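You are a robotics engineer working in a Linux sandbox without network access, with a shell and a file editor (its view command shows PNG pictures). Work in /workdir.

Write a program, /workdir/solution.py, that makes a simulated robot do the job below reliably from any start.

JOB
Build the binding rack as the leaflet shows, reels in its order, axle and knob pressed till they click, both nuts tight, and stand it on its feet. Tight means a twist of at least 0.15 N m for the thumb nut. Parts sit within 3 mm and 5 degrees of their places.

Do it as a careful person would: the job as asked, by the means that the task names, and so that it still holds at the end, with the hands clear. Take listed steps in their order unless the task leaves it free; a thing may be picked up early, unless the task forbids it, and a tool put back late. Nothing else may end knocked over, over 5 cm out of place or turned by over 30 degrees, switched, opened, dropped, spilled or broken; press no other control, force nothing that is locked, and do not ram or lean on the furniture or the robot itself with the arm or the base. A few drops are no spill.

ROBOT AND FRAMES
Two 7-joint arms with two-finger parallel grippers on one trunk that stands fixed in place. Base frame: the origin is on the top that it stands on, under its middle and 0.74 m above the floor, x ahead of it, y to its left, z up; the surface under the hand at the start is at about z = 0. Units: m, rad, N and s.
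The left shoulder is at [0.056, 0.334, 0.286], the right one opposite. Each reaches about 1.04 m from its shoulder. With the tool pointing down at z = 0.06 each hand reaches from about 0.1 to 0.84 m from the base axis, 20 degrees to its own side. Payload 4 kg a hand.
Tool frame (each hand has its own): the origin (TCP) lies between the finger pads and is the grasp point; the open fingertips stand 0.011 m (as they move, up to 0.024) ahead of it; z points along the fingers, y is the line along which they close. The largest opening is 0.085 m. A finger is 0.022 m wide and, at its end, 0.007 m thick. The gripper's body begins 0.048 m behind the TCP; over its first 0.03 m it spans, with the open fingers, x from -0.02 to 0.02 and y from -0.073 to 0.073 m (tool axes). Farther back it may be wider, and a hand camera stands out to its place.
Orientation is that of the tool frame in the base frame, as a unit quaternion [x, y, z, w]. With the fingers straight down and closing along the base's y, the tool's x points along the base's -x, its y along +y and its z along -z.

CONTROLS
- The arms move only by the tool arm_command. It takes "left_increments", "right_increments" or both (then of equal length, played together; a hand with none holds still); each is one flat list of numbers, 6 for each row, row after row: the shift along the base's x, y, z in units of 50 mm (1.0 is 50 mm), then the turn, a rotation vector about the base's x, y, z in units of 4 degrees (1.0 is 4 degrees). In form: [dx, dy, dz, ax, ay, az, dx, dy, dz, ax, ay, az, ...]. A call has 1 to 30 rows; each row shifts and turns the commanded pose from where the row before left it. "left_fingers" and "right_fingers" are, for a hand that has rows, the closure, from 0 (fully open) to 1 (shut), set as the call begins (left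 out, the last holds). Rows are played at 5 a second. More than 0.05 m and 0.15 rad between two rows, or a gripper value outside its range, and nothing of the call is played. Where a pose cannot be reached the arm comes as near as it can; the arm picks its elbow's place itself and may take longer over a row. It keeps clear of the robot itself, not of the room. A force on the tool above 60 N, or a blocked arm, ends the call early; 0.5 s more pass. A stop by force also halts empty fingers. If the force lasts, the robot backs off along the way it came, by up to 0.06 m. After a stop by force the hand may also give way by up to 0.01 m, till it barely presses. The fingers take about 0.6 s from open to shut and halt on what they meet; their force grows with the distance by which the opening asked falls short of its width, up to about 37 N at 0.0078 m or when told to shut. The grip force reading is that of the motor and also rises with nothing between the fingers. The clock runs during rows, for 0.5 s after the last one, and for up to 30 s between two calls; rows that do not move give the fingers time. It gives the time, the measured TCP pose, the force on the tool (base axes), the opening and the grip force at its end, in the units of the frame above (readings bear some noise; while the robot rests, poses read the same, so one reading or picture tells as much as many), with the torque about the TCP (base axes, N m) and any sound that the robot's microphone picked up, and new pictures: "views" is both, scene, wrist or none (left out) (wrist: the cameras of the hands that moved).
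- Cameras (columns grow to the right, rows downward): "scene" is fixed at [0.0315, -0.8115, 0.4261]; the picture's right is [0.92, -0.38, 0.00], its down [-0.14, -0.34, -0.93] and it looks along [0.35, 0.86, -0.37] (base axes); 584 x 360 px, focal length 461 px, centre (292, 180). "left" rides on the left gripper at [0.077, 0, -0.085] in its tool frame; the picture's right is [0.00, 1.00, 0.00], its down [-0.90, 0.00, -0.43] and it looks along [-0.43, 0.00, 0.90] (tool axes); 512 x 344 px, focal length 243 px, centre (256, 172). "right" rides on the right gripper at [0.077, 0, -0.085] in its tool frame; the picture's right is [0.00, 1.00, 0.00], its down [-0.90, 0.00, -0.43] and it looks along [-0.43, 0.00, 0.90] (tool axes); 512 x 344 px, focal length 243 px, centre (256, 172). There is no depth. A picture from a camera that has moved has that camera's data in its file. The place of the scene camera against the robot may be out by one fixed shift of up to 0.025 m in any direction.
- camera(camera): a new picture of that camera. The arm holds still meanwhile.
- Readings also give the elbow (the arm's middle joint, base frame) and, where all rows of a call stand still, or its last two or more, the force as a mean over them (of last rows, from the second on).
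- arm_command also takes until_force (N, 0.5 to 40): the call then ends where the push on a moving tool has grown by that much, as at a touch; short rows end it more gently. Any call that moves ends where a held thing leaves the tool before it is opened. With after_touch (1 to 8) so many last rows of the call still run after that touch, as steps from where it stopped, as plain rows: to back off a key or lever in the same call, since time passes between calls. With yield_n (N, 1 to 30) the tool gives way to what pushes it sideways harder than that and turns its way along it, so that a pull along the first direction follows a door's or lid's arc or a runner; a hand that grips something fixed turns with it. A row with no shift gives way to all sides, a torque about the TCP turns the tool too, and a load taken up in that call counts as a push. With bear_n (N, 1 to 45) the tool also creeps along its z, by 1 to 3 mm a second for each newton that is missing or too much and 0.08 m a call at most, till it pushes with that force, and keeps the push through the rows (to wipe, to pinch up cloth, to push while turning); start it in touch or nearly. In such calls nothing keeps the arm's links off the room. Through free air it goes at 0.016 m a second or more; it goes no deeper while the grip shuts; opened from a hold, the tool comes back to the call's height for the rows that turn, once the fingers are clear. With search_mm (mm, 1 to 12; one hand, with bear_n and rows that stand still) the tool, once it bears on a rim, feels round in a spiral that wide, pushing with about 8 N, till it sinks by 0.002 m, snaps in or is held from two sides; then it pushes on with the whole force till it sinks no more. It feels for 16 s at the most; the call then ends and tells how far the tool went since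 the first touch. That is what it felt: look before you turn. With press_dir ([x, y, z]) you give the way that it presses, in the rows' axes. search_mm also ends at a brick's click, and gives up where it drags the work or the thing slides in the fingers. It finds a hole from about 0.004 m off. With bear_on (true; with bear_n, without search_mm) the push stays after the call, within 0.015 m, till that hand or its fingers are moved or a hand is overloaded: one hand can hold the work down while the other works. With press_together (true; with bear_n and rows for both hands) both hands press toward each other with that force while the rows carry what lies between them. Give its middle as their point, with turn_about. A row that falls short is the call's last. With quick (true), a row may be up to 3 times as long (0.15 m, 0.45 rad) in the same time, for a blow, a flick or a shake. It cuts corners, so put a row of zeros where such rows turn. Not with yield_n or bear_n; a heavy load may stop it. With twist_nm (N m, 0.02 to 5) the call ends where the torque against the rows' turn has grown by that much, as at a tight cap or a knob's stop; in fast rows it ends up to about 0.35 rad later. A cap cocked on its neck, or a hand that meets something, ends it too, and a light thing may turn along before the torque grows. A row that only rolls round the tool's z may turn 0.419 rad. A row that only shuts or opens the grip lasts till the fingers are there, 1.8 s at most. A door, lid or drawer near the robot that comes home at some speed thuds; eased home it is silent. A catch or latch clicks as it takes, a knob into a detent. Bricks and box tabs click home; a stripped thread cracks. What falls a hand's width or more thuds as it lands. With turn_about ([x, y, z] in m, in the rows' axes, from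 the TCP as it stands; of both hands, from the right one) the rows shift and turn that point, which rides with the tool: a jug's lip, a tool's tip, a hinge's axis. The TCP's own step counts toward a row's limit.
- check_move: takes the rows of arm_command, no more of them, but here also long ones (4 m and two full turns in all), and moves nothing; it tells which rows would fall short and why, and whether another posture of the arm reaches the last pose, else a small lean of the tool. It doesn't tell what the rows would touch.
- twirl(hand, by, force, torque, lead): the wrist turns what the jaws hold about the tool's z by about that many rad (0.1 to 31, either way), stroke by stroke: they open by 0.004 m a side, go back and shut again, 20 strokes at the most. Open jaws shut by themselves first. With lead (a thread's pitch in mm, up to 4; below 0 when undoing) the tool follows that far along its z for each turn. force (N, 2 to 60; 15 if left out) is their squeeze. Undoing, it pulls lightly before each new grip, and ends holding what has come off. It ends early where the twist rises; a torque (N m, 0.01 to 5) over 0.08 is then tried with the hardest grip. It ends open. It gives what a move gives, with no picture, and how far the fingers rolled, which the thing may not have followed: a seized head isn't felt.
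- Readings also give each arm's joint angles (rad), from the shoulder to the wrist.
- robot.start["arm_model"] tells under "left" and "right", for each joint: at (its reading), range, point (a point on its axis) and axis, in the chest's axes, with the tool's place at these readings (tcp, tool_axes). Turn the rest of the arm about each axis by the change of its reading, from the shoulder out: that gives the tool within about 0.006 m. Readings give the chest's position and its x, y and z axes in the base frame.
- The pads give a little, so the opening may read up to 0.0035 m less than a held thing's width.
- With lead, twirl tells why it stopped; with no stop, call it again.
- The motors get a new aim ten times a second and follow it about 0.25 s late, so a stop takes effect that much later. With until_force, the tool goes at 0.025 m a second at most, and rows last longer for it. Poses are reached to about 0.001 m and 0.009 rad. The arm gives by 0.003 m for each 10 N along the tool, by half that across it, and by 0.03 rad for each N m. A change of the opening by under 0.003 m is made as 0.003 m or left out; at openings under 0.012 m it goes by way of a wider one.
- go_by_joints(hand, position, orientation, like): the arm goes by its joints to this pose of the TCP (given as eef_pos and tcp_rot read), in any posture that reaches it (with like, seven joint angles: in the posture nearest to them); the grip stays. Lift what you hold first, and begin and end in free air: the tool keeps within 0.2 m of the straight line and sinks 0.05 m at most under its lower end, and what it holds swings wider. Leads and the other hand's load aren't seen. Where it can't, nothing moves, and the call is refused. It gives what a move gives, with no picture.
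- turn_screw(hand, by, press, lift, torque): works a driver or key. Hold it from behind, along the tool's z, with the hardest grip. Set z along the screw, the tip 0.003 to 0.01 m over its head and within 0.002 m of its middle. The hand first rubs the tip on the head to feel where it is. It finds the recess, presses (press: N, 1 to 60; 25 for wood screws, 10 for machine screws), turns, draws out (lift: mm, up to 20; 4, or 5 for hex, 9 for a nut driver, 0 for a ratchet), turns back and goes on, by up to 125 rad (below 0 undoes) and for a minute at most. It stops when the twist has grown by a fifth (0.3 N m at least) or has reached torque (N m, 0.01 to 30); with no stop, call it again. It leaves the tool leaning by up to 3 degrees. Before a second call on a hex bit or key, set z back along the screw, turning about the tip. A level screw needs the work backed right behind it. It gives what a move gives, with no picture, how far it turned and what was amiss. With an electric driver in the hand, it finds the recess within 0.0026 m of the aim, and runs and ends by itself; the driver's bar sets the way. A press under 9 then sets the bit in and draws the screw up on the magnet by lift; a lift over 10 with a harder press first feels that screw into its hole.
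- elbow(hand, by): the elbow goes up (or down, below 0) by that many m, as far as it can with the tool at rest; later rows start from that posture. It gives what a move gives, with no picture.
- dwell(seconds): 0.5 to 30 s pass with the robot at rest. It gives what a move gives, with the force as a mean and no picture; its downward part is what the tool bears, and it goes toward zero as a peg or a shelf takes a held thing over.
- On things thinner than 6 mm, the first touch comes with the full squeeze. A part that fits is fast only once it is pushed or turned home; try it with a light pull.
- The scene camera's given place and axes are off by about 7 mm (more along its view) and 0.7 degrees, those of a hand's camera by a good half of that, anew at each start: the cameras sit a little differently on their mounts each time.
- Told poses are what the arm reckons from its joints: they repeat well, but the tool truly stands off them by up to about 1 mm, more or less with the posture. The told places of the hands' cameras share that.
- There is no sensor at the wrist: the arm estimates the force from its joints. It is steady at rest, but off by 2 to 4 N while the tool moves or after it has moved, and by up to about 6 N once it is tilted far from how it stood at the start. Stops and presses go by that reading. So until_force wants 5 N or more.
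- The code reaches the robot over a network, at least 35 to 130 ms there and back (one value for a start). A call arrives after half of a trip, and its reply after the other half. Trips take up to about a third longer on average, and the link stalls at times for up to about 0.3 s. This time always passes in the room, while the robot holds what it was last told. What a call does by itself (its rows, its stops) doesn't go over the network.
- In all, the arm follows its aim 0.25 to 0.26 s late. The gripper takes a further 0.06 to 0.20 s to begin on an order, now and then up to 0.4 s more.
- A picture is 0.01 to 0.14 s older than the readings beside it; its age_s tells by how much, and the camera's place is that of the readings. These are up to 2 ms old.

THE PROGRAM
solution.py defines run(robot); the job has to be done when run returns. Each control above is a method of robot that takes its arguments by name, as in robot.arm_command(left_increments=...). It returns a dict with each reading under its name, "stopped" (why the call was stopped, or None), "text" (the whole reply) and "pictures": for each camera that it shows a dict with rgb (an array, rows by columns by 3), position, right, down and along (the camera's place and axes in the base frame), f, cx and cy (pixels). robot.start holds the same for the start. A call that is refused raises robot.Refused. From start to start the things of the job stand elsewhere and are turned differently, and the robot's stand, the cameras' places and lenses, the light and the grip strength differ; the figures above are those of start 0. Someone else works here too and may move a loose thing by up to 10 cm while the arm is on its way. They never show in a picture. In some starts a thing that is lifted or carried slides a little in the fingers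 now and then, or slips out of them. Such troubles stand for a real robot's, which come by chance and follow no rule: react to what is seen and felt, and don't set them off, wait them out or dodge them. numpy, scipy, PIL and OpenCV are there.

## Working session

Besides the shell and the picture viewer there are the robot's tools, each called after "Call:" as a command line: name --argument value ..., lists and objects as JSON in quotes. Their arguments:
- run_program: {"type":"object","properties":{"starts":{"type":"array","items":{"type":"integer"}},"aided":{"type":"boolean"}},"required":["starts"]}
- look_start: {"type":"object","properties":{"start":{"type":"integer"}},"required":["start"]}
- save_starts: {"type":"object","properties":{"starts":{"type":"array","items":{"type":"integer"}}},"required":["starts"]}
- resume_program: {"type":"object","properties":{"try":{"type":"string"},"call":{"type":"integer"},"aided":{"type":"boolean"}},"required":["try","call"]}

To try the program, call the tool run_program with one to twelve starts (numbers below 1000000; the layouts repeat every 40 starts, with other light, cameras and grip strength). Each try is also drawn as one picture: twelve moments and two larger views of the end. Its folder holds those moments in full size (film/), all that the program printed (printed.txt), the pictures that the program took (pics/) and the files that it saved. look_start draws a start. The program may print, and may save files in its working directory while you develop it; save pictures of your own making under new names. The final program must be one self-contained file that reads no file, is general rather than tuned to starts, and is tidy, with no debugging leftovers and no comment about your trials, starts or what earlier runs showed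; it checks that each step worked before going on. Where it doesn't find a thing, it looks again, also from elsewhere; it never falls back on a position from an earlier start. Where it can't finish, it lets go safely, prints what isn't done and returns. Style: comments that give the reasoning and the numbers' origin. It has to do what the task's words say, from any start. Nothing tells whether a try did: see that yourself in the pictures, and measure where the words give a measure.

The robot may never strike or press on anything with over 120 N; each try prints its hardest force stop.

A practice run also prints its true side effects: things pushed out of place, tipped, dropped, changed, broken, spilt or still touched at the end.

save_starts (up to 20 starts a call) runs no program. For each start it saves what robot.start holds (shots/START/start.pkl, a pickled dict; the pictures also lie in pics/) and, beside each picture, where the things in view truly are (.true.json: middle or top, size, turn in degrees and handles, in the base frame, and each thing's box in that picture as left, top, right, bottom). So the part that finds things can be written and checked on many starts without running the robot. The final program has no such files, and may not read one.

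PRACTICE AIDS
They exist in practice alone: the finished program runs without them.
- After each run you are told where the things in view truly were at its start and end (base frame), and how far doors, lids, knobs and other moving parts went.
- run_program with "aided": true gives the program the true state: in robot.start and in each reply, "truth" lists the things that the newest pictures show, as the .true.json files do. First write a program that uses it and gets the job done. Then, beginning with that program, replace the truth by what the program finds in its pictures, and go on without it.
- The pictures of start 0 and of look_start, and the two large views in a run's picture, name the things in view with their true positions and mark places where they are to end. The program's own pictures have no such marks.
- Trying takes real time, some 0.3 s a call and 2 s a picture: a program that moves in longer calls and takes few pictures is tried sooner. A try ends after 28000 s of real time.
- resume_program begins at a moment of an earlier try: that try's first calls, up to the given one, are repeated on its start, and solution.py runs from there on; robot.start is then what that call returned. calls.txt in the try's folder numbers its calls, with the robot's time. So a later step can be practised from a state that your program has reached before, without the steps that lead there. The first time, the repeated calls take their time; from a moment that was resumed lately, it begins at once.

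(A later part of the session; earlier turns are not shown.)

```bash
cd /workdir && sed -n 14,265p runs/034_start96/dev.txt | grep -v "^## ckpt" | cut -c1-190 | awk 'NR<70 || /==|PRINT|measure|find|OFF|sight|->/' | head -150
```

```text
  27 t94 r124 go_by l   [0.4784 0.4313 0.3019] F [-0.7 -0.1  0.7] w 0.0239 dq 0.03 
== take axle [0.4778 0.4312 0.004 ] left lean 0 side -48 cost 0.10
    measure v29 axle True 50/0.88 50/0.84 50/0.84 moved [-0.3 -0.  -0. ] turn [ 0. -0.  0.] est-true [-0.5  1.2  0.5] tilt 0
  30 t97 r126 arm_c l 7  [0.4773 0.4314 0.2162] F [0.6 0.7 1.2] w 0.0239  
    measure v32 axle True 50/0.82 50/0.82 50/0.82 moved [ 0.5 -0.9 -0. ] turn [0. 0. 0.] est-true [0.  0.3 0.5] tilt 0
  33 t99 r129 arm_c l 4  [0.4781 0.4301 0.1834] F [0.3 0.2 1.7] w 0.0239  
  34 t101 r130 arm_c l 5 {'until_force': 10.0} [0.4784 0.4302 0.172 ] F [-0.5  0.7  0.4] w 0.0239  
  35 t102 r130 arm_c l 3  [0.4776 0.4305 0.1715] F [0.  0.9 0.1] w 0.0239  
  37 t104 r133 arm_c l 1 {'left_fingers': 1.0} [0.4779 0.4301 0.1717] F [-0.2  1.4 -0.4] w 0.0096  
  38 t105 r135 arm_c l 6  [0.4773 0.4301 0.2167] F [ 0.9  0.6 -1.7] w 0.0096  
  39 t107 r137 arm_c l 7  [0.4778 0.4314 0.302 ] F [ 0.5  0.4 -1.9] w 0.0096  
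== bring left axle frame [0.4148 0.0535 0.002 ] [-0. -0.  1.]
  40 t110 r141 go_by l   [0.4147 0.0537 0.2192] F [ 0.6  1.3 -0.1] w 0.0096 dq 0.04 
    measure_hold v[42] axle None 35/0.49 35/0.46 35/0.46 35/0.46 35/0.46 35/0.46 35/0.63 35/0.51 35/0.54 35/0.49 35/0.51 35/0.54 35/0.54 35/0.46 35/0.51 moved [-0.2 -0.1 -6.7] turn [-0.1  0.
    measure v42 frame True 100/0.96 100/0.96 100/0.96 moved [0.1 1.  0. ] turn [ 0.  -0.   0.1] est-true [0.9 2.  0.5] tilt 0 dyaw 0.2
  43 t112 r144 go_by l   [0.415  0.0552 0.2263] F [-0.1  0.8 -2. ] w 0.0096 dq 0.04 
    OFF v45 reel axle [0.415, 0.056, 0.165] tilt 0 nearest axle [-0. -1. -7.] held 
    measure_hold v[45] axle None 35/0.63 35/0.63 35/0.63 35/0.63 35/0.66 35/0.66 35/0.66 35/0.63 35/0.63 35/0.57 35/0.60 35/0.63 35/0.63 35/0.63 35/0.63 moved [-0.  -0.5 -0. ] turn [-0.4  0.
    measure v45 frame True 102/0.98 102/0.98 102/0.98 moved [-0.1 -0.2 -0. ] turn [ 0.   0.  -0.1] est-true [0.8 1.8 0.5] tilt 0 dyaw 0.1
  46 t114 r147 arm_c l 3  [0.4147 0.054  0.2072] F [ 0.8 -0.2  0.7] w 0.0096  
  47 t116 r148 arm_c l 5 {'until_force': 7.0} [0.4152 0.0543 0.1928] F [ 0.  -0.7 -0.2] w 0.0096  
  48 t117 r150 arm_c l 3  [0.4141 0.0544 0.1933] F [ 0.6 -0.4 -0.6] w 0.0096  
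  50 t120 r153 arm_c l 8 {'until_force': 7.0} [0.414  0.0545 0.1818] F [-0.4  0.6  0.3] w 0.0096  ["stopped in row 6 (left hand): the force on the tool changed by as much as was asked; the c
    lower -> axle off seat [-0.8  0.7  5.3] cpu 0
  51 t120 r155 arm_c l 2  [0.4141 0.0543 0.1818] F [-0.8  0.9  4.1] w 0.0096  
  52 t121 r156 arm_c l 2  [0.4144 0.0539 0.1818] F [-1.3  1.2  7.9] w 0.0096  
  53 t122 r157 arm_c l 2  [0.4149 0.0529 0.1819] F [-2.2  1.3 11.2] w 0.0096  
  54 t123 r159 arm_c l 2  [0.4148 0.0527 0.1818] F [-2.3  1.1 14.6] w 0.0096  
  55 t124 r160 arm_c l 2  [0.4154 0.0525 0.1818] F [-3.1  0.7 17.7] w 0.0096  
  56 t125 r162 arm_c l 2  [0.4158 0.0524 0.1818] F [-3.5  0.6 21.3] w 0.0096  
  57 t126 r163 arm_c l 2  [0.4155 0.0518 0.1817] F [-3.4  0.1 24.6] w 0.0096  
  58 t127 r164 arm_c l 2  [0.4154 0.0511 0.1811] F [-3.3 -0.6 26.1] w 0.0096  
  59 t128 r166 arm_c l 2  [0.4161 0.0501 0.18  ] F [-3.9 -0.9 28. ] w 0.0096  
  60 t129 r167 arm_c l 2  [0.4158 0.05   0.1784] F [-4.  -1.3 29.3] w 0.0096  
  61 t130 r171 arm_c l 2  [0.4158 0.0499 0.1783] F [-4.2 -1.2 31.9] w 0.0096  
  62 t131 r172 arm_c l 2  [0.416  0.0495 0.1783] F [-4.7 -0.8 35.5] w 0.0096  
  63 t132 r174 arm_c l 2  [0.4164 0.0498 0.1779] F [-5.2 -1.1 39. ] w 0.0096  
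  64 t133 r175 arm_c l 2  [0.416  0.049  0.1779] F [-4.9 -0.1 42.6] w 0.0096  
  65 t134 r177 arm_c l 2  [0.4165 0.049  0.1779] F [-5.8 -0.4 46.6] w 0.0096  
  66 t135 r178 arm_c l 2  [0.4165 0.0488 0.1778] F [-6.1 -0.2 50. ] w 0.0096  
  67 t136 r179 arm_c l 2  [0.4169 0.0486 0.1776] F [-6.5  0.1 53.6] w 0.0096  
  68 t137 r182 arm_c l 5  [0.4141 0.0548 0.1779] F [ 0.6 -0.4 -0.3] w 0.0096  
  69 t138 r184 arm_c l 1 {'left_fingers': 0.72} [0.4141 0.0547 0.1784] F [ 0.8 -0.2  0.6] w 0.0236  
  70 t140 r185 arm_c l 5  [0.4151 0.0542 0.2063] F [ 0.6  0.5 -0.9] w 0.0236  
  71 t142 r186 arm_c l 5  [0.4141 0.0548 0.2616] F [ 1.1  1.6 -1.4] w 0.0236  
  72 t143 r187 go_by l   [0.4147 0.055  0.2946] F [ 0.1  1.6 -0.9] w 0.0236 dq 0.06 
    OFF v74 reel axle [0.423, -0.056, 0.015] tilt 95 nearest axle [ -8. 110.  93.]  
    measure v74 frame True 143/0.67 143/0.67 143/0.67 moved [0.2 1.  0. ] turn [-0.   0.   0.5] est-true [1.  1.8 0.5] tilt 0 dyaw 0.6
  75 t145 r189 arm_c l 1 {'left_fingers': 1.0} [0.4148 0.0541 0.2943] F [-0.1  1.4 -1. ] w 0.0  
  76 t146 r190 arm_c l 4  [0.4145 0.0556 0.2653] F [1.  1.1 0.8] w 0.0  
  78 t148 r192 arm_c l 2  [0.4152 0.0554 0.2638] F [0.8 1.2 0.6] w 0.0  
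  80 t152 r195 arm_c l 11 {'until_force': 7.0} [0.4153 0.0561 0.2315] F [1.1 0.2 2. ] w 0.0  
PRINT Mishap: the axle did not click
  81 t153 r196 arm_c l 1 {'left_fingers': 0.94} [0.4153 0.0561 0.2316] F [1.2 0.2 2. ] w 0.0059  
  82 t155 r197 arm_c l 8  [0.4154 0.0564 0.2942] F [ 0.5  0.2 -1.5] w 0.0059  
  83 t156 r198 arm_c l 3  [0.4151 0.0542 0.2953] F [ 0.3  0.5 -0.3] w 0.0059  
== find axle [0.415  0.0556 0.002 ] 3
  84 t157 r199 arm_c l 1 {'left_fingers': 0.0} [0.4149 0.0537 0.295 ] F [ 0.7  0.6 -0.1] w 0.0849  
  85 t160 r201 go_by l   [0.3247 0.0031 0.3144] F [ 0.9  0.6 -0.5] w 0.0849 dq 0.01 
    OFF v87 reel axle [0.423, -0.056, 0.015] tilt 95 nearest axle [ -8. 112.  93.]  lost
  88 t167 r206 go_by l   [0.505  0.0037 0.3142] F [-0.6  1.4  0.5] w 0.0849 dq 0.01 
    OFF v90 reel axle [0.423, -0.056, 0.015] tilt 95 nearest axle [ -8. 112.  93.]  lost
  91 t172 r208 go_by l   [0.5055 0.1077 0.314 ] F [ 0.9 -0.8 -0.6] w 0.0849 dq 0.00 
    OFF v93 reel axle [0.423, -0.056, 0.015] tilt 95 nearest axle [ -8. 112.  93.]  lost
    sightings v87 3 size 0.34 0.59 [ 0.423 -0.054  0.018] t95 A | 0.54 [ 0.421 -0.039  0.017] t93 A cpu 6
  94 t181 r222 go_by l   [0.4358 0.3915 0.4007] F [ 0.5  0.8 -0.9] w 0.0849 dq 0.04 
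  95 t184 r223 go_by l   [0.2368 0.5066 0.4505] F [2.2 0.8 0.1] w 0.0849 dq 0.04 
  96 t186 r224 go_by r   [ 0.46   -0.3508  0.4185] F [0.8 1.2 0.7] w 0.0853 dq 0.02 
  97 t187 r226 go_by r   [ 0.527  -0.0532  0.3111] F [ 1.7 -1.1 -0.1] w 0.0853 dq 0.01 
    OFF v99 reel axle [0.423, -0.056, 0.015] tilt 95 nearest axle [ -8. 112.  93.]  lost
    OFF v102 reel axle [0.423, -0.056, 0.015] tilt 95 nearest axle [ -8. 112.  93.]  lost
    OFF v105 reel axle [0.423, -0.056, 0.015] tilt 95 nearest axle [ -8. 112.  93.]  lost
    sightings v99 3 size 0.34 0.62 [ 0.423 -0.057  0.018] t96 A | 0.54 [ 0.429 -0.043  0.016] t95 A cpu 6
    OFF v108 reel axle [0.423, -0.056, 0.015] tilt 95 nearest axle [ -8. 112.  93.]  lost
    OFF v111 reel axle [0.423, -0.056, 0.015] tilt 95 nearest axle [ -8. 112.  93.]  lost
    OFF v114 reel axle [0.423, -0.056, 0.015] tilt 95 nearest axle [ -8. 112.  93.]  lost
    sightings v108 3 size 0.34 0.58 [ 0.423 -0.057  0.019] t96 A | 0.46 [ 0.421 -0.07   0.007] t91 cpu 5
    OFF v119 reel axle [0.423, -0.056, 0.015] tilt 95 nearest axle [ -8. 112.  93.]  lost
    OFF v122 reel axle [0.423, -0.056, 0.015] tilt 95 nearest axle [ -8. 112.  93.]  lost
    OFF v125 reel axle [0.423, -0.056, 0.015] tilt 95 nearest axle [ -8. 112.  93.]  lost
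    sightings v119 3 size 0.80 0.65 [ 0.423 -0.05   0.019] t95 A | 0.48 [ 0.42  -0.027  0.021] t95 A | 0.47 [ 0.418 -0.007  0.022] t94 A cpu 7
    OFF v131 reel axle [0.423, -0.056, 0.015] tilt 95 nearest axle [ -8. 112.  93.]  lost
    OFF v134 reel axle [0.423, -0.056, 0.015] tilt 95 nearest axle [ -8. 112.  93.]  lost
    OFF v137 reel axle [0.423, -0.056, 0.015] tilt 95 nearest axle [ -8. 112.  93.]  lost
    sightings v131 3 size 0.34 0.61 [ 0.423 -0.055  0.018] t95 A | 0.56 [ 0.419 -0.016  0.021] t89 A | 0.56 [ 0.429 -0.041  0.017] t94 A cpu 5
    OFF v140 reel axle [0.423, -0.056, 0.015] tilt 95 nearest axle [ -8. 112.  93.]  lost
    OFF v143 reel axle [0.423, -0.056, 0.015] tilt 95 nearest axle [ -8. 112.  93.]  lost
    OFF v146 reel axle [0.423, -0.056, 0.015] tilt 95 nearest axle [ -8. 112.  93.]  lost
    OFF v149 reel axle [0.423, -0.056, 0.015] tilt 95 nearest axle [ -8. 112.  93.]  lost
    OFF v153 reel axle [0.423, -0.056, 0.015] tilt 95 nearest axle [ -8. 112.  93.]  lost
    OFF v156 reel axle [0.423, -0.056, 0.015] tilt 95 nearest axle [ -8. 112.  93.]  lost
    OFF v159 reel axle [0.423, -0.056, 0.015] tilt 95 nearest axle [ -8. 112.  93.]  lost
    OFF v162 reel axle [0.423, -0.056, 0.015] tilt 95 nearest axle [ -8. 112.  93.]  lost
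    sightings v140 8 size 1.17 0.64 [ 0.423 -0.055  0.017] t94 A | 0.47 [ 0.425 -0.07   0.007] t91 | 0.47 [ 0.421 -0.04   0.106] t0 cpu 12
    OFF v167 reel axle [0.423, -0.056, 0.015] tilt 95 nearest axle [ -8. 112.  93.]  lost
    OFF v170 reel axle [0.423, -0.056, 0.015] tilt 95 nearest axle [ -8. 112.  93.]  lost
    OFF v173 reel axle [0.423, -0.056, 0.015] tilt 95 nearest axle [ -8. 112.  93.]  lost
    sightings v167 3 size 0.34 0.71 [ 0.423 -0.056  0.018] t94 A | 0.55 [ 0.422 -0.041  0.02 ] t93 A | 0.46 [ 0.422 -0.07   0.007] t91 cpu 5
    OFF v176 reel axle [0.423, -0.056, 0.015] tilt 95 nearest axle [ -8. 112.  93.]  lost
    OFF v179 reel axle [0.423, -0.056, 0.015] tilt 95 nearest axle [ -8. 112.  93.]  lost
    OFF v182 reel axle [0.423, -0.056, 0.015] tilt 95 nearest axle [ -8. 112.  93.]  lost
    sightings v176 3 size 0.34 0.62 [ 0.423 -0.057  0.018] t96 A | 0.55 [ 0.428 -0.041  0.011] t91 A cpu 6
    find -> [ 0.4233 -0.0564  0.0184] tilt 94 ASKEW None est-true [ 0.3 -0.4  3.4] tilt 95 cpu 57
== rescue axle [ 0.4233 -0.0564  0.0184] 0
== take axle [0.4125 0.0493 0.0259] right lean 0 side -84 cost 0.26
    measure v186 axle True 115/0.88 115/0.49 115/0.37 moved [ 1.5  0.  -0. ] turn [-0.  -0.  -0.3] est-true [ 1.8 -0.3  3.4] tilt 95
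    measure v189 axle True 76/0.84 76/0.84 70/0.70 moved [-0.9 12.1 -0. ] turn [ 0.   0.  -0.1] est-true [ 0.8 11.8  3.4] tilt 95
PRINT Mishap: the axle has been moved
== rescue axle [ 0.4238 -0.0442  0.0184] 1
== take axle [0.4138 0.0615 0.0259] right lean 0 side -85 cost 0.23
    OFF v193 reel axle [0.423, -0.056, 0.015] tilt 95 nearest axle [ 1. 12.  3.]  
    measure v193 axle True 115/0.77 110/0.45 109/0.50 moved [ 0.3 -1.6 -0. ] turn [-0.  -0.  -0.1] est-true [ 1.1 10.1  3.4] tilt 95
    OFF v196 reel axle [0.423, -0.056, 0.015] tilt 95 nearest axle [ 1. 10.  3.]  
    measure v196 axle True 76/0.89 76/0.89 70/0.71 moved [-1.4 11.5 -0. ] turn [0.  0.  0.2] est-true [-0.3 21.6  3.4] tilt 95
    OFF v210 reel axle [0.426, -0.066, 0.144] tilt 96 nearest axle [-2. 22.  4.] held 
    measure v210 frame True 31/0.90 31/0.90 31/0.90 moved [-0.3  0.2 -0. ] turn [ 0.  -0.   0.2] est-true [0.5 0.2 0.5] tilt 0 dyaw 0.6
== put_down right axle
== bring right axle None [0.2267 0.0578 0.0132] [ 0.5  0.9 -0. ]
    OFF v216 reel axle [0.278, 0.169, 0.047] tilt 92 nearest axle [-11. -19.   2.] held 
    OFF v220 reel axle [0.278, 0.169, 0.047] tilt 92 nearest axle [-11. -19.   2.] held 
    measure_hold v[216, 220] axle None 115/0.64 115/0.64 115/0.64 115/0.63 114/0.53 114/0.52 118/0.59 115/0.66 115/0.54 119/0.50 117/0.65 115/0.53 115/0.63 114/0.64 116/0.63 moved [ 0.1 -0.2
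    lower -> axle off seat [ 0.8  0.3 -1.1] cpu 0
== find axle [0.2267 0.0578 0.0132] 0
    OFF v238 reel axle [0.287, 0.172, 0.007] tilt 91 nearest axle [ -7. -22.   4.]  lost
    OFF v241 reel axle [0.287, 0.172, 0.007] tilt 91 nearest axle [ -7. -22.   4.]  lost
    OFF v244 reel axle [0.287, 0.172, 0.007] tilt 91 nearest axle [ -7. -22.   4.]  lost
    sightings v238 3 size 0.34 0.78 [0.286 0.174 0.007] t91 cpu 4
    OFF v247 reel axle [0.287, 0.172, 0.007] tilt 91 nearest axle [ -7. -22.   4.]  lost
    OFF v250 reel axle [0.287, 0.172, 0.007] tilt 91 nearest axle [ -7. -22.   4.]  lost
    OFF v253 reel axle [0.287, 0.172, 0.007] tilt 91 nearest axle [ -7. -22.   4.]  lost
    sightings v247 3 size 0.34 0.73 [0.287 0.175 0.008] t91 cpu 5
    find -> [0.287  0.1754 0.0076] tilt 91  None est-true [-0.   3.4  0.6] tilt 91 cpu 10
    rescue -> True cpu 15
== take axle [0.2325 0.084  0.0097] left lean 48 side -121 cost 2.30
    measure v257 axle True 95/0.79 95/0.21 95/0.13 moved [-1.2 -0.4 -0. ] turn [ 0.  -0.   0.2] est-true [-1.2  3.1  0.6] tilt 91
    measure v260 axle True 79/0.56 79/0.48 79/0.87 moved [ 1.4 -0.6 -0. ] turn [ 0.  -0.  -0.1] est-true [0.2 2.5 0.6] tilt 91
== bring left axle frame [0.4149 0.0551 0.002 ] [ 0. -0.  1.]
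    measure_hold v[275, 280] axle None 86/0.63 86/0.64 86/0.64 86/0.63 86/0.63 86/0.63 86/0.49 86/0.53 86/0.52 86/0.43 86/0.49 86/0.52 86/0.66 86/0.67 86/0.67 moved [ 0.2 -0.9  0.5] turn [ 0
    measure v275 frame True 88/0.92 88/0.92 88/0.92 moved [ 0.1  0.9 -0. ] turn [-0.  -0.   0.1] est-true [1.  2.3 0.5] tilt 0 dyaw 0.6
    lower -> axle off seat [-0.  -0.5  2.3] cpu 0
```

```bash
cd /workdir && sed -n 14,100p runs/034_start81/dev.txt | grep -v "^## ckpt" | cut -c1-250 | awk '/bring/{f=1} f' | awk 'NR<22 || /==|PRINT|measure|find|OFF|sight|->|until/' | head -60; grep -n "PRINT" runs/034_start81/dev.txt | cut -c1-100
```

```text
== bring left axle frame [0.343  0.0965 0.002 ] [-0.  0.  1.]
  40 t98 r103 go_by l   [0.3274 0.1417 0.2605] F [0.5 0.2 0.3] w 0.0095 dq 0.09 
  41 t99 r104 go_by l   [0.3434 0.0972 0.219 ] F [-0.1 -0.4 -0.5] w 0.0095 dq 0.01 
    measure_hold v[43] axle None 35/0.89 35/0.89 35/0.40 35/0.89 35/0.89 35/0.34 35/0.89 35/0.43 35/0.43 37/0.54 37/0.49 37/0.49 35/0.89 35/0.89 35/0.43 moved [ 0.  0. -0.] turn [ 0. -0. -0.] est-true [0.3 0.5 0.1] tilt 0
    measure v43 frame True 87/0.98 86/0.98 87/0.98 moved [-0.   0.3 -0. ] turn [-0.  -0.  -0.1] est-true [-0.  -0.4  0.5] tilt 0 dyaw -0.1
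  44 t101 r108 arm_c l 3  [0.3422 0.0969 0.1995] F [ 0.8 -1.1 -0.5] w 0.0095  
  45 t102 r110 arm_c l 5 {'until_force': 7.0} [0.3433 0.0971 0.1862] F [1.2 0.8 1.8] w 0.0095  
  46 t104 r111 arm_c l 3  [0.343  0.0972 0.1862] F [0.8 0.1 1.3] w 0.0095  
  48 t106 r114 arm_c l 8 {'until_force': 7.0} [0.3432 0.097  0.1862] F [0.9 0.5 1.5] w 0.0095  ["stopped in row 3 (left hand): the force on the tool changed by as much as was asked; the commanded pose now lies on the row's line, as far along as th"]
== feel_in SHORT axle [0.344  0.0967 0.019 ] True
  49 t107 r118 arm_c l 6  [0.3436 0.0979 0.1861] F [0.7 0.5 5.7] w 0.0095  
  50 t109 r120 arm_c l 6  [0.3433 0.0959 0.1861] F [-0.9  1.8  5.6] w 0.0095  
  51 t111 r123 arm_c l 6  [0.3449 0.0972 0.1862] F [-0.4  0.9  5.9] w 0.0095  
  52 t113 r125 arm_c l 6  [0.3433 0.0985 0.1861] F [0.7 0.  5.6] w 0.0095  
  53 t114 r128 arm_c l 6  [0.342  0.0977 0.1861] F [-1.4  0.   5.5] w 0.0095  
  54 t116 r130 arm_c l 6  [0.3425 0.0962 0.1861] F [-2.7  0.2  6.9] w 0.0095  
  55 t118 r133 arm_c l 6  [0.344  0.0956 0.1859] F [-1.6 -0.8  4.3] w 0.0095  
  56 t120 r136 arm_c l 6  [0.343  0.0988 0.1863] F [-0.9 -0.1  4.8] w 0.0095  
  57 t121 r139 arm_c l 6  [0.345  0.0984 0.186 ] F [0.1 0.3 3.7] w 0.0095  
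  58 t123 r141 arm_c l 6  [0.3427 0.0951 0.1862] F [-0.5  0.2  3.9] w 0.0095  
  59 t125 r144 arm_c l 6  [0.344  0.1003 0.186 ] F [-0.2  0.3  4.9] w 0.0095  
    feel_in -> False [0.3418 0.0953 0.0187] cpu 0
PRINT Mishap: the axle does not come to rest in its place
== bring left axle frame [0.3429 0.0969 0.002 ] [-0.  0.  1.]
    OFF v77 reel axle [0.343, 0.098, 0.143] tilt 0 nearest axle [ 0. -0. 15.] held 
    OFF v82 reel axle [0.343, 0.098, 0.143] tilt 0 nearest axle [ 0. -0. 15.] held 
    measure_hold v[77, 82] axle None 70/0.49 70/0.47 70/0.46 70/0.77 70/0.90 70/0.90 70/0.93 70/0.91 71/0.93 72/0.92 72/0.90 72/0.92 70/0.77 70/0.91 70/0.91 moved [ -0.    0.6 -12.3] turn [-0.3  0.1  0. ] est-true [0.2 0.6 3.2] tilt 0
    measure v77 frame True 88/0.99 88/0.99 88/0.99 moved [-1.4 -1.  -0. ] turn [-0.  -0.  -1.2] est-true [-0.4 -0.4  0.5] tilt 0 dyaw -0.3
    measure_hold v[88, 93] axle None 70/0.91 70/0.91 70/0.91 70/0.90 70/0.90 70/0.90 70/0.89 70/0.89 70/0.89 72/0.40 72/0.67 72/0.88 70/0.89 70/0.90 70/0.90 moved [ 0.1  0.  -0.3] turn [ 0. -0. -0.] est-true [0.1 0.1 3.1] tilt 1
    measure v88 frame True 89/1.00 89/1.00 89/1.00 moved [ 0.   0.3 -0. ] turn [-0.  -0.  -0.1] est-true [-0.4 -0.1  0.5] tilt 0 dyaw -0.4
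  98 t195 r243 arm_c l 5 {'until_force': 7.0} [0.3406 0.0955 0.1993] F [-0.5 -0.9 -0.3] w 0.0095  
  101 t198 r247 arm_c l 8 {'until_force': 7.0} [0.3412 0.0948 0.1862] F [-0.8 -0.4  2.1] w 0.0095  ["stopped in row 5 (left hand): the force on the tool changed by as much as was asked; the commanded pose now lies on the row's line, as far along as t
    lower -> axle off seat [0.9 0.1 4.4] cpu 5
61:PRINT Mishap: the axle does not come to rest in its place
148:PRINT Mishap: the red reel slipped out of the left hand
304:PRINT Mishap: the right arm was stopped (right hand): the held thing left the tool; the commande
309:PRINT Mishap: the teal reel slipped out of the right hand
421:PRINT Mishap: the spacer does not come to rest in its place
462:PRINT Mishap: the spacer does not come to rest in its place
1052:PRINT The rack is built and stands on its feet.
```

```bash
cd /workdir && cat src/h_look.py | sed -n '/def measure(/,/def side_views/p'; grep -n "def " src/e_motion.py src/h_look.py
```

```text
    def measure(self, view, thing):
        """Correct the pose of a thing that is not held; None if it is out of view."""
        found = refit([view], thing, self.things)
        if found is False:
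            # It may have gone with what it sits on.
            thing.lost = (thing.carrier or thing).lost = True
            raise Trouble(f'the {thing.name} is no longer where it was')
        return found

    def measure_hold(self, views, hand):
        """Correct the pose of the held thing in the fingers, where it shows."""
        thing, tool = self.held[hand], self.pose(hand)
        guesses = ([(thing.pose, SNUG, 0.07)] + [(thing.pose.raised(-dz), SLID, 0.07) for dz in (0, 0.006, 0.012)]
                   + [(thing.pose, KNOCKED, 0.2 if len(views) == 1 else 0)])
        refit(views, thing, [], guesses, lying(tool.p, heading(tool.R[:, 1]) + np.pi / 2))
        self.hold[hand] = tool.inverse() @ thing.pose

    def side_views(self, hand):
src/e_motion.py:8:    def __init__(self, cost, hand, poses, q, q_end, tag):
src/e_motion.py:15:    def __init__(self, robot):
src/e_motion.py:32:    def pose(self, hand):
src/e_motion.py:36:    def joints(self, hand):
src/e_motion.py:39:    def opening(self, hand):
src/e_motion.py:42:    def force(self, hand):
src/e_motion.py:45:    def body(self, hand):
src/e_motion.py:49:    def clicks(self):
src/e_motion.py:53:    def listen(self, reply):
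src/e_motion.py:59:    def call(self, control, **arguments):
src/e_motion.py:66:    def view(self, hand, picture):
src/e_motion.py:70:    def look(self, hand):
src/e_motion.py:76:    def rows(self, hand, rows, **options):
src/e_motion.py:86:    def rest(self, hand, rows=1, **options):
src/e_motion.py:89:    def move(self, hand, goal, step=0.02, touch=None):
src/e_motion.py:107:    def settle(self, hand, goal, point=(0, 0, 0)):
src/e_motion.py:122:    def roll(self, hand, angle, step=0.4, **options):
src/e_motion.py:127:    def press(self, hand, clicks, most=50):
src/e_motion.py:140:    def set_opening(self, hand, opening):
src/e_motion.py:144:    def check_hold(self, hand):
src/e_motion.py:151:    def withdraw(self, hand):
src/e_motion.py:168:    def room(self, hand, opening=None, load=None, mate=None, others=None, without=None, snug=False):
src/e_motion.py:186:    def ways(self, hand, options, **room):
src/e_motion.py:196:    def travel(self, hand, q, tight=False):
src/e_motion.py:207:    def move_joints(self, hand, q0, q1):
src/e_motion.py:232:    def reach(self, ways):
src/e_motion.py:237:    def view_options(self, target, distance, sides, leans=(0.0,)):
src/e_motion.py:247:def other(hand):
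src/h_look.py:19:    def __init__(self, robot):
src/h_look.py:24:    def all(self, kind):
src/h_look.py:27:    def look_at(self, hand, point, side, distance=0.52):
src/h_look.py:35:    def survey(self):
src/h_look.py:55:    def find_homes(self):
src/h_look.py:63:    def at_home(self, hand):
src/h_look.py:67:    def go_home(self, hand):
src/h_look.py:71:    def measure(self, view, thing):
src/h_look.py:80:    def measure_hold(self, views, hand):
src/h_look.py:88:    def side_views(self, hand):
src/h_look.py:101:    def free_hands(self, point):
src/h_look.py:105:    def look_round(self, point, distance, count=3):
src/h_look.py:124:    def searches(self, point, scopes):
src/h_look.py:143:    def sightings(self, thing, places):
src/h_look.py:148:        def search(point, scopes, hints=()):
src/h_look.py:163:    def stay_high(self):
src/h_look.py:172:    def find(self, thing, places=()):
```

```bash
cd /workdir && sed -n 370,500p runs/034_start81/dev.txt | grep -v "^## ckpt" | cut -c1-330 | sed 's/stopped in row.*//' | awk '/==|PRINT|measure|find|OFF|sight|->|until|fingers/' | head -60; echo; grep -n PRINT runs/034_start84/dev.txt | cut -c1-80
```

```text
  376 t631 r641 arm_c r 1 {'right_fingers': 0.56} [0.3867 0.0289 0.2812] F [ 0.   2.  -2.2] w 0.0364  
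== take spacer [ 0.079   0.0297 -0.    ] right lean 38 side 15 cost 2.28
    measure v380 spacer True 25/0.88 25/0.96 25/0.96 moved [-2.4  0.1  0. ] turn [ 0. -0.  0.] est-true [-0.5 -0.2 -0. ] tilt 0
    measure v383 spacer True 25/0.96 25/0.96 25/0.96 moved [0.5 0.5 0. ] turn [ 0. -0.  0.] est-true [ 0.   0.2 -0. ] tilt 0
  385 t642 r650 arm_c r 6 {'until_force': 10.0} [0.0855 0.0324 0.0278] F [-1.8  0.9 -0.2] w 0.0364  
  388 t645 r652 arm_c r 1 {'right_fingers': 1.0} [0.0855 0.0324 0.0276] F [-1.1  1.3 -1.1] w 0.0224  
== bring right spacer frame [0.3425 0.0937 0.137 ] [0. 0. 1.]
    measure_hold v[394] spacer None 17/0.76 17/0.88 17/0.88 17/1.00 17/1.00 17/1.00 20/0.40 20/0.35 17/1.00 22/0.18 21/0.14 20/0.35 17/0.88 18/0.89 18/0.89 moved [-0.  -0.2 -1.6] turn [0. 0. 0.] est-true [-1.7  2.2 -0.8] tilt 0
    measure v394 frame True 134/0.90 133/0.89 133/0.91 moved [-0.1 -0.2 -0. ] turn [-0.   0.   0.1] est-true [ 0.3 -0.7  0.5] tilt 0 dyaw 0.6
  396 t657 r663 arm_c r 5 {'until_force': 7.0} [0.3473 0.086  0.2487] F [-0.2  1.4 -0.7] w 0.0219  
  399 t661 r667 arm_c r 21 {'until_force': 7.0} [0.3486 0.087  0.243 ] F [ 0.7 -0.1 -2. ] w 0.0219  ["
== feel_in SHORT spacer [0.3435 0.094  0.2138] True
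    feel_in -> False [0.3425 0.0955 0.2119] cpu 0
PRINT Mishap: the spacer does not come to rest in its place
== bring right spacer frame [0.3425 0.0935 0.137 ] [0. 0. 1.]
    measure_hold v[428] spacer None 17/0.94 17/0.71 17/0.71 17/0.94 18/0.61 18/0.61 20/0.40 20/0.40 18/0.61 24/0.08 21/0.19 25/0.32 18/0.83 18/0.83 18/0.83 moved [-0.1  0.1  0.4] turn [0.2 0.2 0. ] est-true [-1.2  1.7 -0.7] tilt 2
    measure v428 frame True 135/0.87 135/0.87 135/0.87 moved [ 0.2  0.  -0. ] turn [-0.  0. -0.] est-true [ 0.5 -0.6  0.5] tilt 0 dyaw 0.6
  430 t711 r780 arm_c r 5 {'until_force': 7.0} [0.3489 0.086  0.2495] F [ 0.2  2.1 -1.1] w 0.0219  
  437 t717 r787 arm_c r 21 {'until_force': 7.0} [0.3477 0.0867 0.2425] F [ 0.6  0.8 -0.7] w 0.0219  ["
== feel_in SHORT spacer [0.3428 0.0936 0.2136] True
    feel_in -> False [0.3428 0.092  0.2131] cpu 0
PRINT Mishap: the spacer does not come to rest in its place
== put_down right spacer
== bring right spacer None [ 0.24  -0.     0.004] [0. 0. 1.]
    measure_hold v[467] spacer None 17/1.00 17/1.00 17/1.00 17/1.00 17/1.00 17/1.00 20/0.35 20/0.35 17/1.00 20/0.25 20/0.25 20/0.35 17/1.00 17/1.00 17/1.00 moved [-0.1  0.1  0.4] turn [0.2 0.3 0. ] est-true [-2.5  1.1 -0.5] tilt 4
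  469 t770 r926 arm_c r 5 {'until_force': 7.0} [ 0.2472 -0.0039  0.0377] F [-1.3  0.9 -0.8] w 0.0219  
  474 t775 r933 arm_c r 10 {'until_force': 7.0} [ 0.2471 -0.0036  0.0279] F [ 0.4  1.2 -2.3] w 0.0219  ["
    lower -> spacer off seat [-0.5  0.5 -4.7] cpu 0
  475 t776 r933 arm_c r 1 {'right_fingers': 0.57} [ 0.2471 -0.0037  0.0278] F [ 0.5  1.2 -2.2] w 0.036  
== find spacer [ 0.24  -0.     0.004] 0
  478 t780 r937 arm_c r 1 {'right_fingers': 0.0} [ 0.3115 -0.041   0.0706] F [-0.1  0.9 -1.4] w 0.0852  
    sightings v481 3 size 0.34 1.00 [ 0.242 -0.001  0.005] t0 cpu 0
    find -> [ 0.2423 -0.0015  0.005 ] tilt 0  None est-true [ 0.3 -0.5  0. ] tilt 0 cpu 1
  488 t798 r951 arm_c r 1 {'right_fingers': 0.56} [0.2746 0.0603 0.242 ] F [-1.4 -1.  -0.9] w 0.0367  
== take spacer [ 0.2423 -0.0015  0.    ] right lean 38 side -15 cost 0.15
    measure v491 spacer True 25/1.00 25/1.00 25/1.00 moved [ 0. -0.  0.] turn [ 0. -0. -0.] est-true [ 0.3 -0.5  0. ] tilt 0
    measure v494 spacer True 25/1.00 25/1.00 25/1.00 moved [-0.1  0.   0. ] turn [ 0. -0. -0.] est-true [ 0.2 -0.5  0. ] tilt 0
  496 t807 r959 arm_c r 6 {'until_force': 10.0} [ 0.2506 -0.0039  0.0279] F [-1.   0.8 -1.9] w 0.0367  
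  499 t810 r961 arm_c r 1 {'right_fingers': 1.0} [ 0.2507 -0.0039  0.0281] F [-1.1  0.7 -1.8] w 0.0236  

479:PRINT Mishap: the sleeve does not come to rest in its place
518:PRINT Mishap: the sleeve does not come to rest in its place
588:PRINT Mishap: the cheek slipped out of the left hand
937:PRINT The rack is built and stands on its feet.
```

```bash
cd /workdir && sed -n 425,540p runs/034_start84/dev.txt | grep -v "^## ckpt" | cut -c1-330 | sed 's/stopped in row.*//' | awk '/==|PRINT|measure|find|OFF|sight|->|until|fingers/' | head -44; for r in 85 86 88; do grep -n PRINT runs/034_start$r/dev.txt | cut -c1-80; done
```

```text
== take sleeve [0.5083 0.3918 0.016 ] left lean 38 side -82 cost 0.20
    measure v426 sleeve True 55/0.95 55/0.95 55/0.95 moved [-0.4 -0.5 -0. ] turn [ 0.  0. -0.] est-true [-0.1 -0.6 -0.5] tilt 0
    measure v429 sleeve True 55/0.96 55/0.96 55/0.96 moved [ 0.3  0.1 -0. ] turn [ 0.  0. -0.] est-true [ 0.2 -0.6 -0.5] tilt 0
  431 t721 r822 arm_c l 5 {'until_force': 10.0} [0.5096 0.3831 0.1026] F [-1.  -1.4  1. ] w 0.0328  
  434 t724 r824 arm_c l 1 {'left_fingers': 1.0} [0.5092 0.383  0.1028] F [-1.8 -1.1  2.1] w 0.0181  
== bring left sleeve frame [0.4155 0.0918 0.101 ] [ 0. -0.  1.]
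    measure_hold v[440] sleeve None 39/0.97 39/0.97 39/0.97 39/0.97 41/0.80 41/0.80 41/0.71 41/0.71 41/0.71 43/0.65 43/0.60 43/0.56 39/0.97 41/0.90 41/0.90 moved [-0.3  0.7  0.1] turn [0.4 0.  0. ] est-true [ 0.   0.4 -0.7] tilt 0
    measure v440 frame True 276/0.85 275/0.86 275/0.86 moved [0.2 0.1 0. ] turn [ 0.   0.  -0.3] est-true [-1.7 -1.   0.5] tilt 0 dyaw 0.0
  442 t737 r838 arm_c l 5 {'until_force': 7.0} [0.4095 0.0845 0.307 ] F [-0.3 -1.6  0.8] w 0.0176  
  450 t744 r852 arm_c l 28 {'until_force': 7.0} [0.4096 0.0843 0.3001] F [-1.5 -1.   2.1] w 0.0176  ["
== feel_in SHORT sleeve [0.4149 0.0915 0.2134] True
    feel_in -> False [0.4184 0.0947 0.2121] cpu 0
PRINT Mishap: the sleeve does not come to rest in its place
== bring left sleeve frame [0.4154 0.0916 0.101 ] [ 0. -0.  1.]
    measure_hold v[479] sleeve None 41/0.83 41/0.83 41/0.83 41/0.95 41/0.95 41/0.93 43/0.65 41/0.98 41/0.98 42/0.64 43/0.65 41/1.00 41/0.98 41/1.00 41/1.00 moved [ 0.3  0.2 -1.6] turn [ 0.2 -0.3  0. ] est-true [ 1.3  2.9 -3.6] tilt 1
    measure v479 frame True 274/0.86 274/0.86 274/0.86 moved [ 0.  -0.3  0. ] turn [ 0.   0.  -0.2] est-true [-1.7 -1.2  0.5] tilt 0 dyaw -0.2
  481 t797 r1103 arm_c l 5 {'until_force': 7.0} [0.4098 0.0842 0.3075] F [-0.4 -1.3  1. ] w 0.0176  
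  484 t800 r1111 arm_c l 28 {'until_force': 7.0} [0.4098 0.0849 0.2996] F [-0.2 -2.1  2. ] w 0.0176  ["
== feel_in SHORT sleeve [0.4155 0.0917 0.2112] True
    feel_in -> False [0.4173 0.0916 0.2107] cpu 0
PRINT Mishap: the sleeve does not come to rest in its place
== put_down left sleeve
== bring left sleeve None [0.2   0.05  0.004] [0. 0. 1.]
    OFF v514 rail sleeve [0.201, -0.026, 0.09] tilt 2 nearest sleeve [-1.  3. -4.] held 
    measure_hold v[514] sleeve None 41/0.98 41/0.98 41/0.98 41/0.98 41/0.98 41/0.98 43/0.60 41/0.98 41/0.98 45/0.53 47/0.55 47/0.55 41/0.98 41/0.98 41/0.98 moved [0.5 0.4 0.5] turn [ 0.4 -0.2 -0. ] est-true [-0.9  3.6 -3.7] tilt 2
  516 t855 r1358 arm_c l 5 {'until_force': 7.0} [0.2002 0.0406 0.0967] F [-1.1 -1.2  1.2] w 0.0176  
  521 t860 r1365 arm_c l 10 {'until_force': 7.0} [0.2004 0.0406 0.0845] F [-1.  -0.4  1.7] w 0.0176  ["
    lower -> sleeve off seat [ 0.3  0.1 -7.4] cpu 0
  522 t861 r1366 arm_c l 1 {'left_fingers': 0.62} [0.2004 0.0405 0.0844] F [-0.9 -0.4  1.3] w 0.0323  
== find sleeve [0.2   0.05  0.004] 0
  525 t866 r1369 arm_c l 1 {'left_fingers': 0.0} [ 0.2    -0.0313  0.1302] F [-1.  -0.6  0.3] w 0.0848  
105:PRINT Mishap: the red reel slipped out of the right hand
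678:PRINT Mishap: the frame is no longer where it was
898:PRINT The rack is built and stands on its feet.
102:PRINT Mishap: the red reel is no longer where it was
169:PRINT Mishap: the spacer slipped out of the left hand
513:PRINT Mishap: the hands cannot get at the spacer as they need to
666:PRINT Mishap: the sleeve slipped out of the left hand
1155:PRINT The rack is built and stands on its feet.
644:PRINT Mishap: the fingers did not close on the nut
881:PRINT The rack is built and stands on its feet.
```

```bash
cd /workdir && sed -n 440,520p runs/034_start84/dev.txt | grep -v "^## ckpt" | cut -c1-130 | sed 's/stopped in row.*//' | sed -n 4,72p; grep "frame True" runs/034_start84/dev.txt | cut -c1-170 | sed -n 8,20p
```

```text
    measure_hold v[440] sleeve None 39/0.97 39/0.97 39/0.97 39/0.97 41/0.80 41/0.80 41/0.71 41/0.71 41/0.71 43/0.65 43/0.60 43/0.5
    measure v440 frame True 276/0.85 275/0.86 275/0.86 moved [0.2 0.1 0. ] turn [ 0.   0.  -0.3] est-true [-1.7 -1.   0.5] tilt 0 
  441 t735 r836 arm_c l 6  [0.4105 0.0856 0.3204] F [-2.2 -0.5  0. ] w 0.0176  
  442 t737 r838 arm_c l 5 {'until_force': 7.0} [0.4095 0.0845 0.307 ] F [-0.3 -1.6  0.8] w 0.0176  
  443 t738 r840 arm_c l 3  [0.411  0.0847 0.3069] F [-0.6 -1.5  1.2] w 0.0176  
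  445 t740 r842 arm_c l 2  [0.4099 0.0852 0.3064] F [-0.6 -1.9  1.3] w 0.0176  
  447 t741 r844 arm_c l 2  [0.4104 0.0841 0.306 ] F [-0.6 -1.6  0.8] w 0.0176  
  449 t743 r846 arm_c l 2  [0.4098 0.0849 0.307 ] F [-0.8 -1.6  0.6] w 0.0176  
  450 t744 r852 arm_c l 28 {'until_force': 7.0} [0.4096 0.0843 0.3001] F [-1.5 -1.   2.1] w 0.0176  ["
== feel_in SHORT sleeve [0.4149 0.0915 0.2134] True
  451 t746 r863 arm_c l 6  [0.4102 0.0855 0.2997] F [-2.2 -1.1  7.5] w 0.0176  
  452 t748 r873 arm_c l 6  [0.4086 0.0831 0.2998] F [-2.1 -0.5  7.7] w 0.0176  
  453 t750 r882 arm_c l 6  [0.4117 0.084  0.2998] F [-1.9 -0.2  6. ] w 0.0176  
  454 t752 r893 arm_c l 6  [0.4107 0.0845 0.2998] F [-0.5 -0.6  5. ] w 0.0176  
  455 t754 r904 arm_c l 6  [0.4078 0.0847 0.2999] F [-1.1 -1.6  6. ] w 0.0176  
  456 t755 r915 arm_c l 6  [0.4101 0.0829 0.2997] F [-1.4 -1.4  6.9] w 0.0176  
  457 t757 r924 arm_c l 6  [0.4089 0.0859 0.2998] F [-2.1 -1.5  5.5] w 0.0176  
  458 t759 r934 arm_c l 6  [0.4102 0.0865 0.2996] F [-2.1 -0.5  6.2] w 0.0176  
  459 t761 r943 arm_c l 6  [0.4081 0.082  0.2999] F [-1.1 -0.5  5.5] w 0.0176  
  460 t763 r953 arm_c l 6  [0.4079 0.0838 0.2998] F [-1.3 -0.4  6.3] w 0.0176  
  461 t764 r962 arm_c l 6  [0.4114 0.0857 0.2998] F [-1.4  0.1  7.3] w 0.0176  
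  462 t766 r971 arm_c l 6  [0.407  0.0826 0.2997] F [ 1.5 -1.1  6.9] w 0.0176  
  463 t768 r981 arm_c l 6  [0.4088 0.0847 0.2997] F [-1.  -1.6  6.2] w 0.0176  
  464 t770 r989 arm_c l 6  [0.41   0.0834 0.2996] F [-1.6 -1.   6.9] w 0.0176  
  465 t772 r999 arm_c l 6  [0.4087 0.0814 0.2998] F [-1.1 -0.7  6. ] w 0.0176  
  466 t774 r1011 arm_c l 6  [0.4115 0.0875 0.2995] F [-1.2 -1.7  5.3] w 0.0176  
  467 t775 r1022 arm_c l 6  [0.4097 0.082  0.2995] F [-1.4 -1.3  5.1] w 0.0176  
  468 t777 r1033 arm_c l 6  [0.413  0.0859 0.2995] F [-1.4 -2.5  6. ] w 0.0176  
  469 t779 r1044 arm_c l 6  [0.406  0.0835 0.2996] F [-2.7 -0.5  6.5] w 0.0176  
  470 t781 r1053 arm_c l 6  [0.4112 0.0827 0.2998] F [-2.1 -0.1  4.5] w 0.0176  
  471 t782 r1063 arm_c l 6  [0.4105 0.0858 0.2996] F [-0.3 -0.4  5.6] w 0.0176  
  472 t784 r1073 arm_c l 6  [0.4113 0.0852 0.2995] F [-1.6 -0.6  6.7] w 0.0176  
  473 t786 r1081 arm_c l 6  [0.407  0.084  0.2995] F [-1.  -0.9  5.9] w 0.0176  
  474 t788 r1089 arm_c l 6  [0.4125 0.0874 0.2988] F [-0.3 -0.4  3.7] w 0.0176  
    feel_in -> False [0.4184 0.0947 0.2121] cpu 0
PRINT Mishap: the sleeve does not come to rest in its place
  475 t789 r1094 arm_c l 4  [0.4119 0.087  0.3185] F [ 0.1 -0.9 -0.3] w 0.0176  
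  476 t791 r1096 arm_c l 6  [0.3628 0.0278 0.3396] F [-0.5 -0.5  0.9] w 0.0176  
== bring left sleeve frame [0.4154 0.0916 0.101 ] [ 0. -0.  1.]
  477 t792 r1097 go_by l   [0.3624 0.0287 0.3403] F [ 0.1 -0.9  0.6] w 0.0176 dq 0.05 
    measure_hold v[479] sleeve None 41/0.83 41/0.83 41/0.83 41/0.95 41/0.95 41/0.93 43/0.65 41/0.98 41/0.98 42/0.64 43/0.65 41/1.0
    measure v479 frame True 274/0.86 274/0.86 274/0.86 moved [ 0.  -0.3  0. ] turn [ 0.   0.  -0.2] est-true [-1.7 -1.2  0.5] tilt
  480 t795 r1101 arm_c l 6  [0.4099 0.0846 0.3216] F [-0.9 -2.4  1.2] w 0.0176  
  481 t797 r1103 arm_c l 5 {'until_force': 7.0} [0.4098 0.0842 0.3075] F [-0.4 -1.3  1. ] w 0.0176  
  482 t798 r1105 arm_c l 3  [0.4101 0.084  0.3085] F [-0.8 -0.7  1.1] w 0.0176  
  484 t800 r1111 arm_c l 28 {'until_force': 7.0} [0.4098 0.0849 0.2996] F [-0.2 -2.1  2. ] w 0.0176  ["
== feel_in SHORT sleeve [0.4155 0.0917 0.2112] True
  485 t802 r1119 arm_c l 6  [0.4108 0.0859 0.2995] F [-0.5 -1.8  6. ] w 0.0176  
  486 t804 r1129 arm_c l 6  [0.4089 0.0829 0.2997] F [-1.8 -1.   6.1] w 0.0176  
  487 t806 r1139 arm_c l 6  [0.4085 0.0844 0.2993] F [-1.1 -0.8  5.5] w 0.0176  
  488 t807 r1150 arm_c l 6  [0.4097 0.0865 0.2995] F [-0.3 -1.3  5. ] w 0.0176  
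  489 t809 r1162 arm_c l 6  [0.4106 0.0845 0.2996] F [-1.1 -1.5  5.6] w 0.0176  
  490 t811 r1171 arm_c l 6  [0.4098 0.0832 0.2997] F [-1.6 -0.4  5.6] w 0.0176  
  491 t813 r1183 arm_c l 6  [0.4083 0.0859 0.2993] F [-1.  -0.9  6.3] w 0.0176  
  492 t814 r1192 arm_c l 6  [0.4075 0.083  0.2996] F [-0.7 -1.   5.7] w 0.0176  
  493 t816 r1201 arm_c l 6  [0.412  0.0854 0.2995] F [ 0.2 -0.6  4.8] w 0.0176  
  494 t818 r1209 arm_c l 6  [0.4117 0.0871 0.2992] F [-1.1 -0.8  5.3] w 0.0176  
  495 t820 r1217 arm_c l 6  [0.4092 0.0853 0.2994] F [-1.1 -1.3  4.2] w 0.0176  
  496 t822 r1226 arm_c l 6  [0.4113 0.0836 0.2993] F [-1.1 -1.1  5.4] w 0.0176  
  497 t824 r1235 arm_c l 6  [0.41   0.0876 0.2994] F [-1.6 -0.7  6.5] w 0.0176  
  498 t825 r1245 arm_c l 6  [0.4095 0.0834 0.2993] F [-0.1 -1.   6.3] w 0.0176  
  499 t827 r1253 arm_c l 6  [0.4106 0.0859 0.2994] F [-1.2 -1.7  5.6] w 0.0176  
  500 t829 r1262 arm_c l 6  [0.4078 0.084  0.2993] F [ 0.  -1.6  5.1] w 0.0176  
  501 t831 r1273 arm_c l 6  [0.412  0.087  0.2991] F [-2.  -0.2  6.4] w 0.0176  
  502 t832 r1282 arm_c l 6  [0.4125 0.0865 0.2991] F [-1.3 -2.4  5. ] w 0.0176  
  503 t834 r1291 arm_c l 6  [0.4107 0.0871 0.2995] F [-0.5 -1.5  5. ] w 0.0176  
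  504 t836 r1302 arm_c l 6  [0.4092 0.0814 0.2995] F [-0.6 -0.5  6.5] w 0.0176  
  505 t838 r1311 arm_c l 6  [0.4065 0.0851 0.2993] F [-0.6 -1.4  4.1] w 0.0176  
  506 t840 r1321 arm_c l 6  [0.4077 0.0819 0.2993] F [-1.8 -1.2  6.2] w 0.0176  
    measure v256 frame True 152/0.85 152/0.86 152/0.86 moved [ 0.2 -0.6 -0. ] turn [-0.   0.  -0.2] est-true [ 0.3 -0.3  0.5] tilt 0 dyaw -0.1
    measure v287 frame True 165/0.83 165/0.82 165/0.82 moved [ 0.2  0.2 -0. ] turn [-0.  0. -0.] est-true [ 0.4 -0.1  0.5] tilt 0 dyaw -0.1
    measure v317 frame True 152/0.78 152/0.78 152/0.78 moved [ 0.3  0.5 -0. ] turn [-0.   0.   0.1] est-true [0.7 0.4 0.5] tilt 0 dyaw 0.0
    measure v349 frame True 150/0.86 150/0.86 150/0.87 moved [-1.7 -1.1 -0. ] turn [ 0.  -0.  -0.1] est-true [-1.  -0.7  0.5] tilt 0 dyaw -0.1
    measure v377 frame True 188/0.78 187/0.78 187/0.78 moved [-0.1  0.  -0. ] turn [ 0.   0.  -0.6] est-true [-1.1 -0.7  0.5] tilt 0 dyaw -0.7
    measure v406 frame True 232/0.90 231/0.89 231/0.90 moved [-0.8 -0.4 -0. ] turn [ 0. -0.  0.] est-true [-1.9 -1.   0.5] tilt 0 dyaw 0.3
    measure v440 frame True 276/0.85 275/0.86 275/0.86 moved [0.2 0.1 0. ] turn [ 0.   0.  -0.3] est-true [-1.7 -1.   0.5] tilt 0 dyaw 0.0
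    measure v479 frame True 274/0.86 274/0.86 274/0.86 moved [ 0.  -0.3  0. ] turn [ 0.   0.  -0.2] est-true [-1.7 -1.2  0.5] tilt 0 dyaw -0.2
    measure v553 frame True 277/0.89 278/0.88 278/0.88 moved [0.7 0.4 0. ] turn [ 0. -0.  0.] est-true [-0.9  0.1  0.5] tilt 0 dyaw -0.1
    measure v610 frame True 285/0.88 285/0.88 285/0.88 moved [-0.6 -0.4 -0. ] turn [ 0.  -0.  -0.2] est-true [-0.5 -0.2  0.5] tilt 0 dyaw -0.3
    measure v639 frame True 259/0.88 259/0.88 259/0.88 moved [0.1 0.4 0. ] turn [-0.   0.   0.1] est-true [-0.4  0.2  0.5] tilt 0 dyaw -0.3
    measure v654 frame True 348/0.59 348/0.58 348/0.58 moved [ 0.4  0.5 -0. ] turn [-0.   0.   0.3] est-true [-0.   0.7  0.5] tilt 0 dyaw 0.0
    measure v667 frame True 265/0.78 265/0.78 266/0.78 moved [-0.9 -0.4  0. ] turn [ 0.   0.  -0.3] est-true [-0.9  0.3  0.5] tilt 0 dyaw -0.3
```

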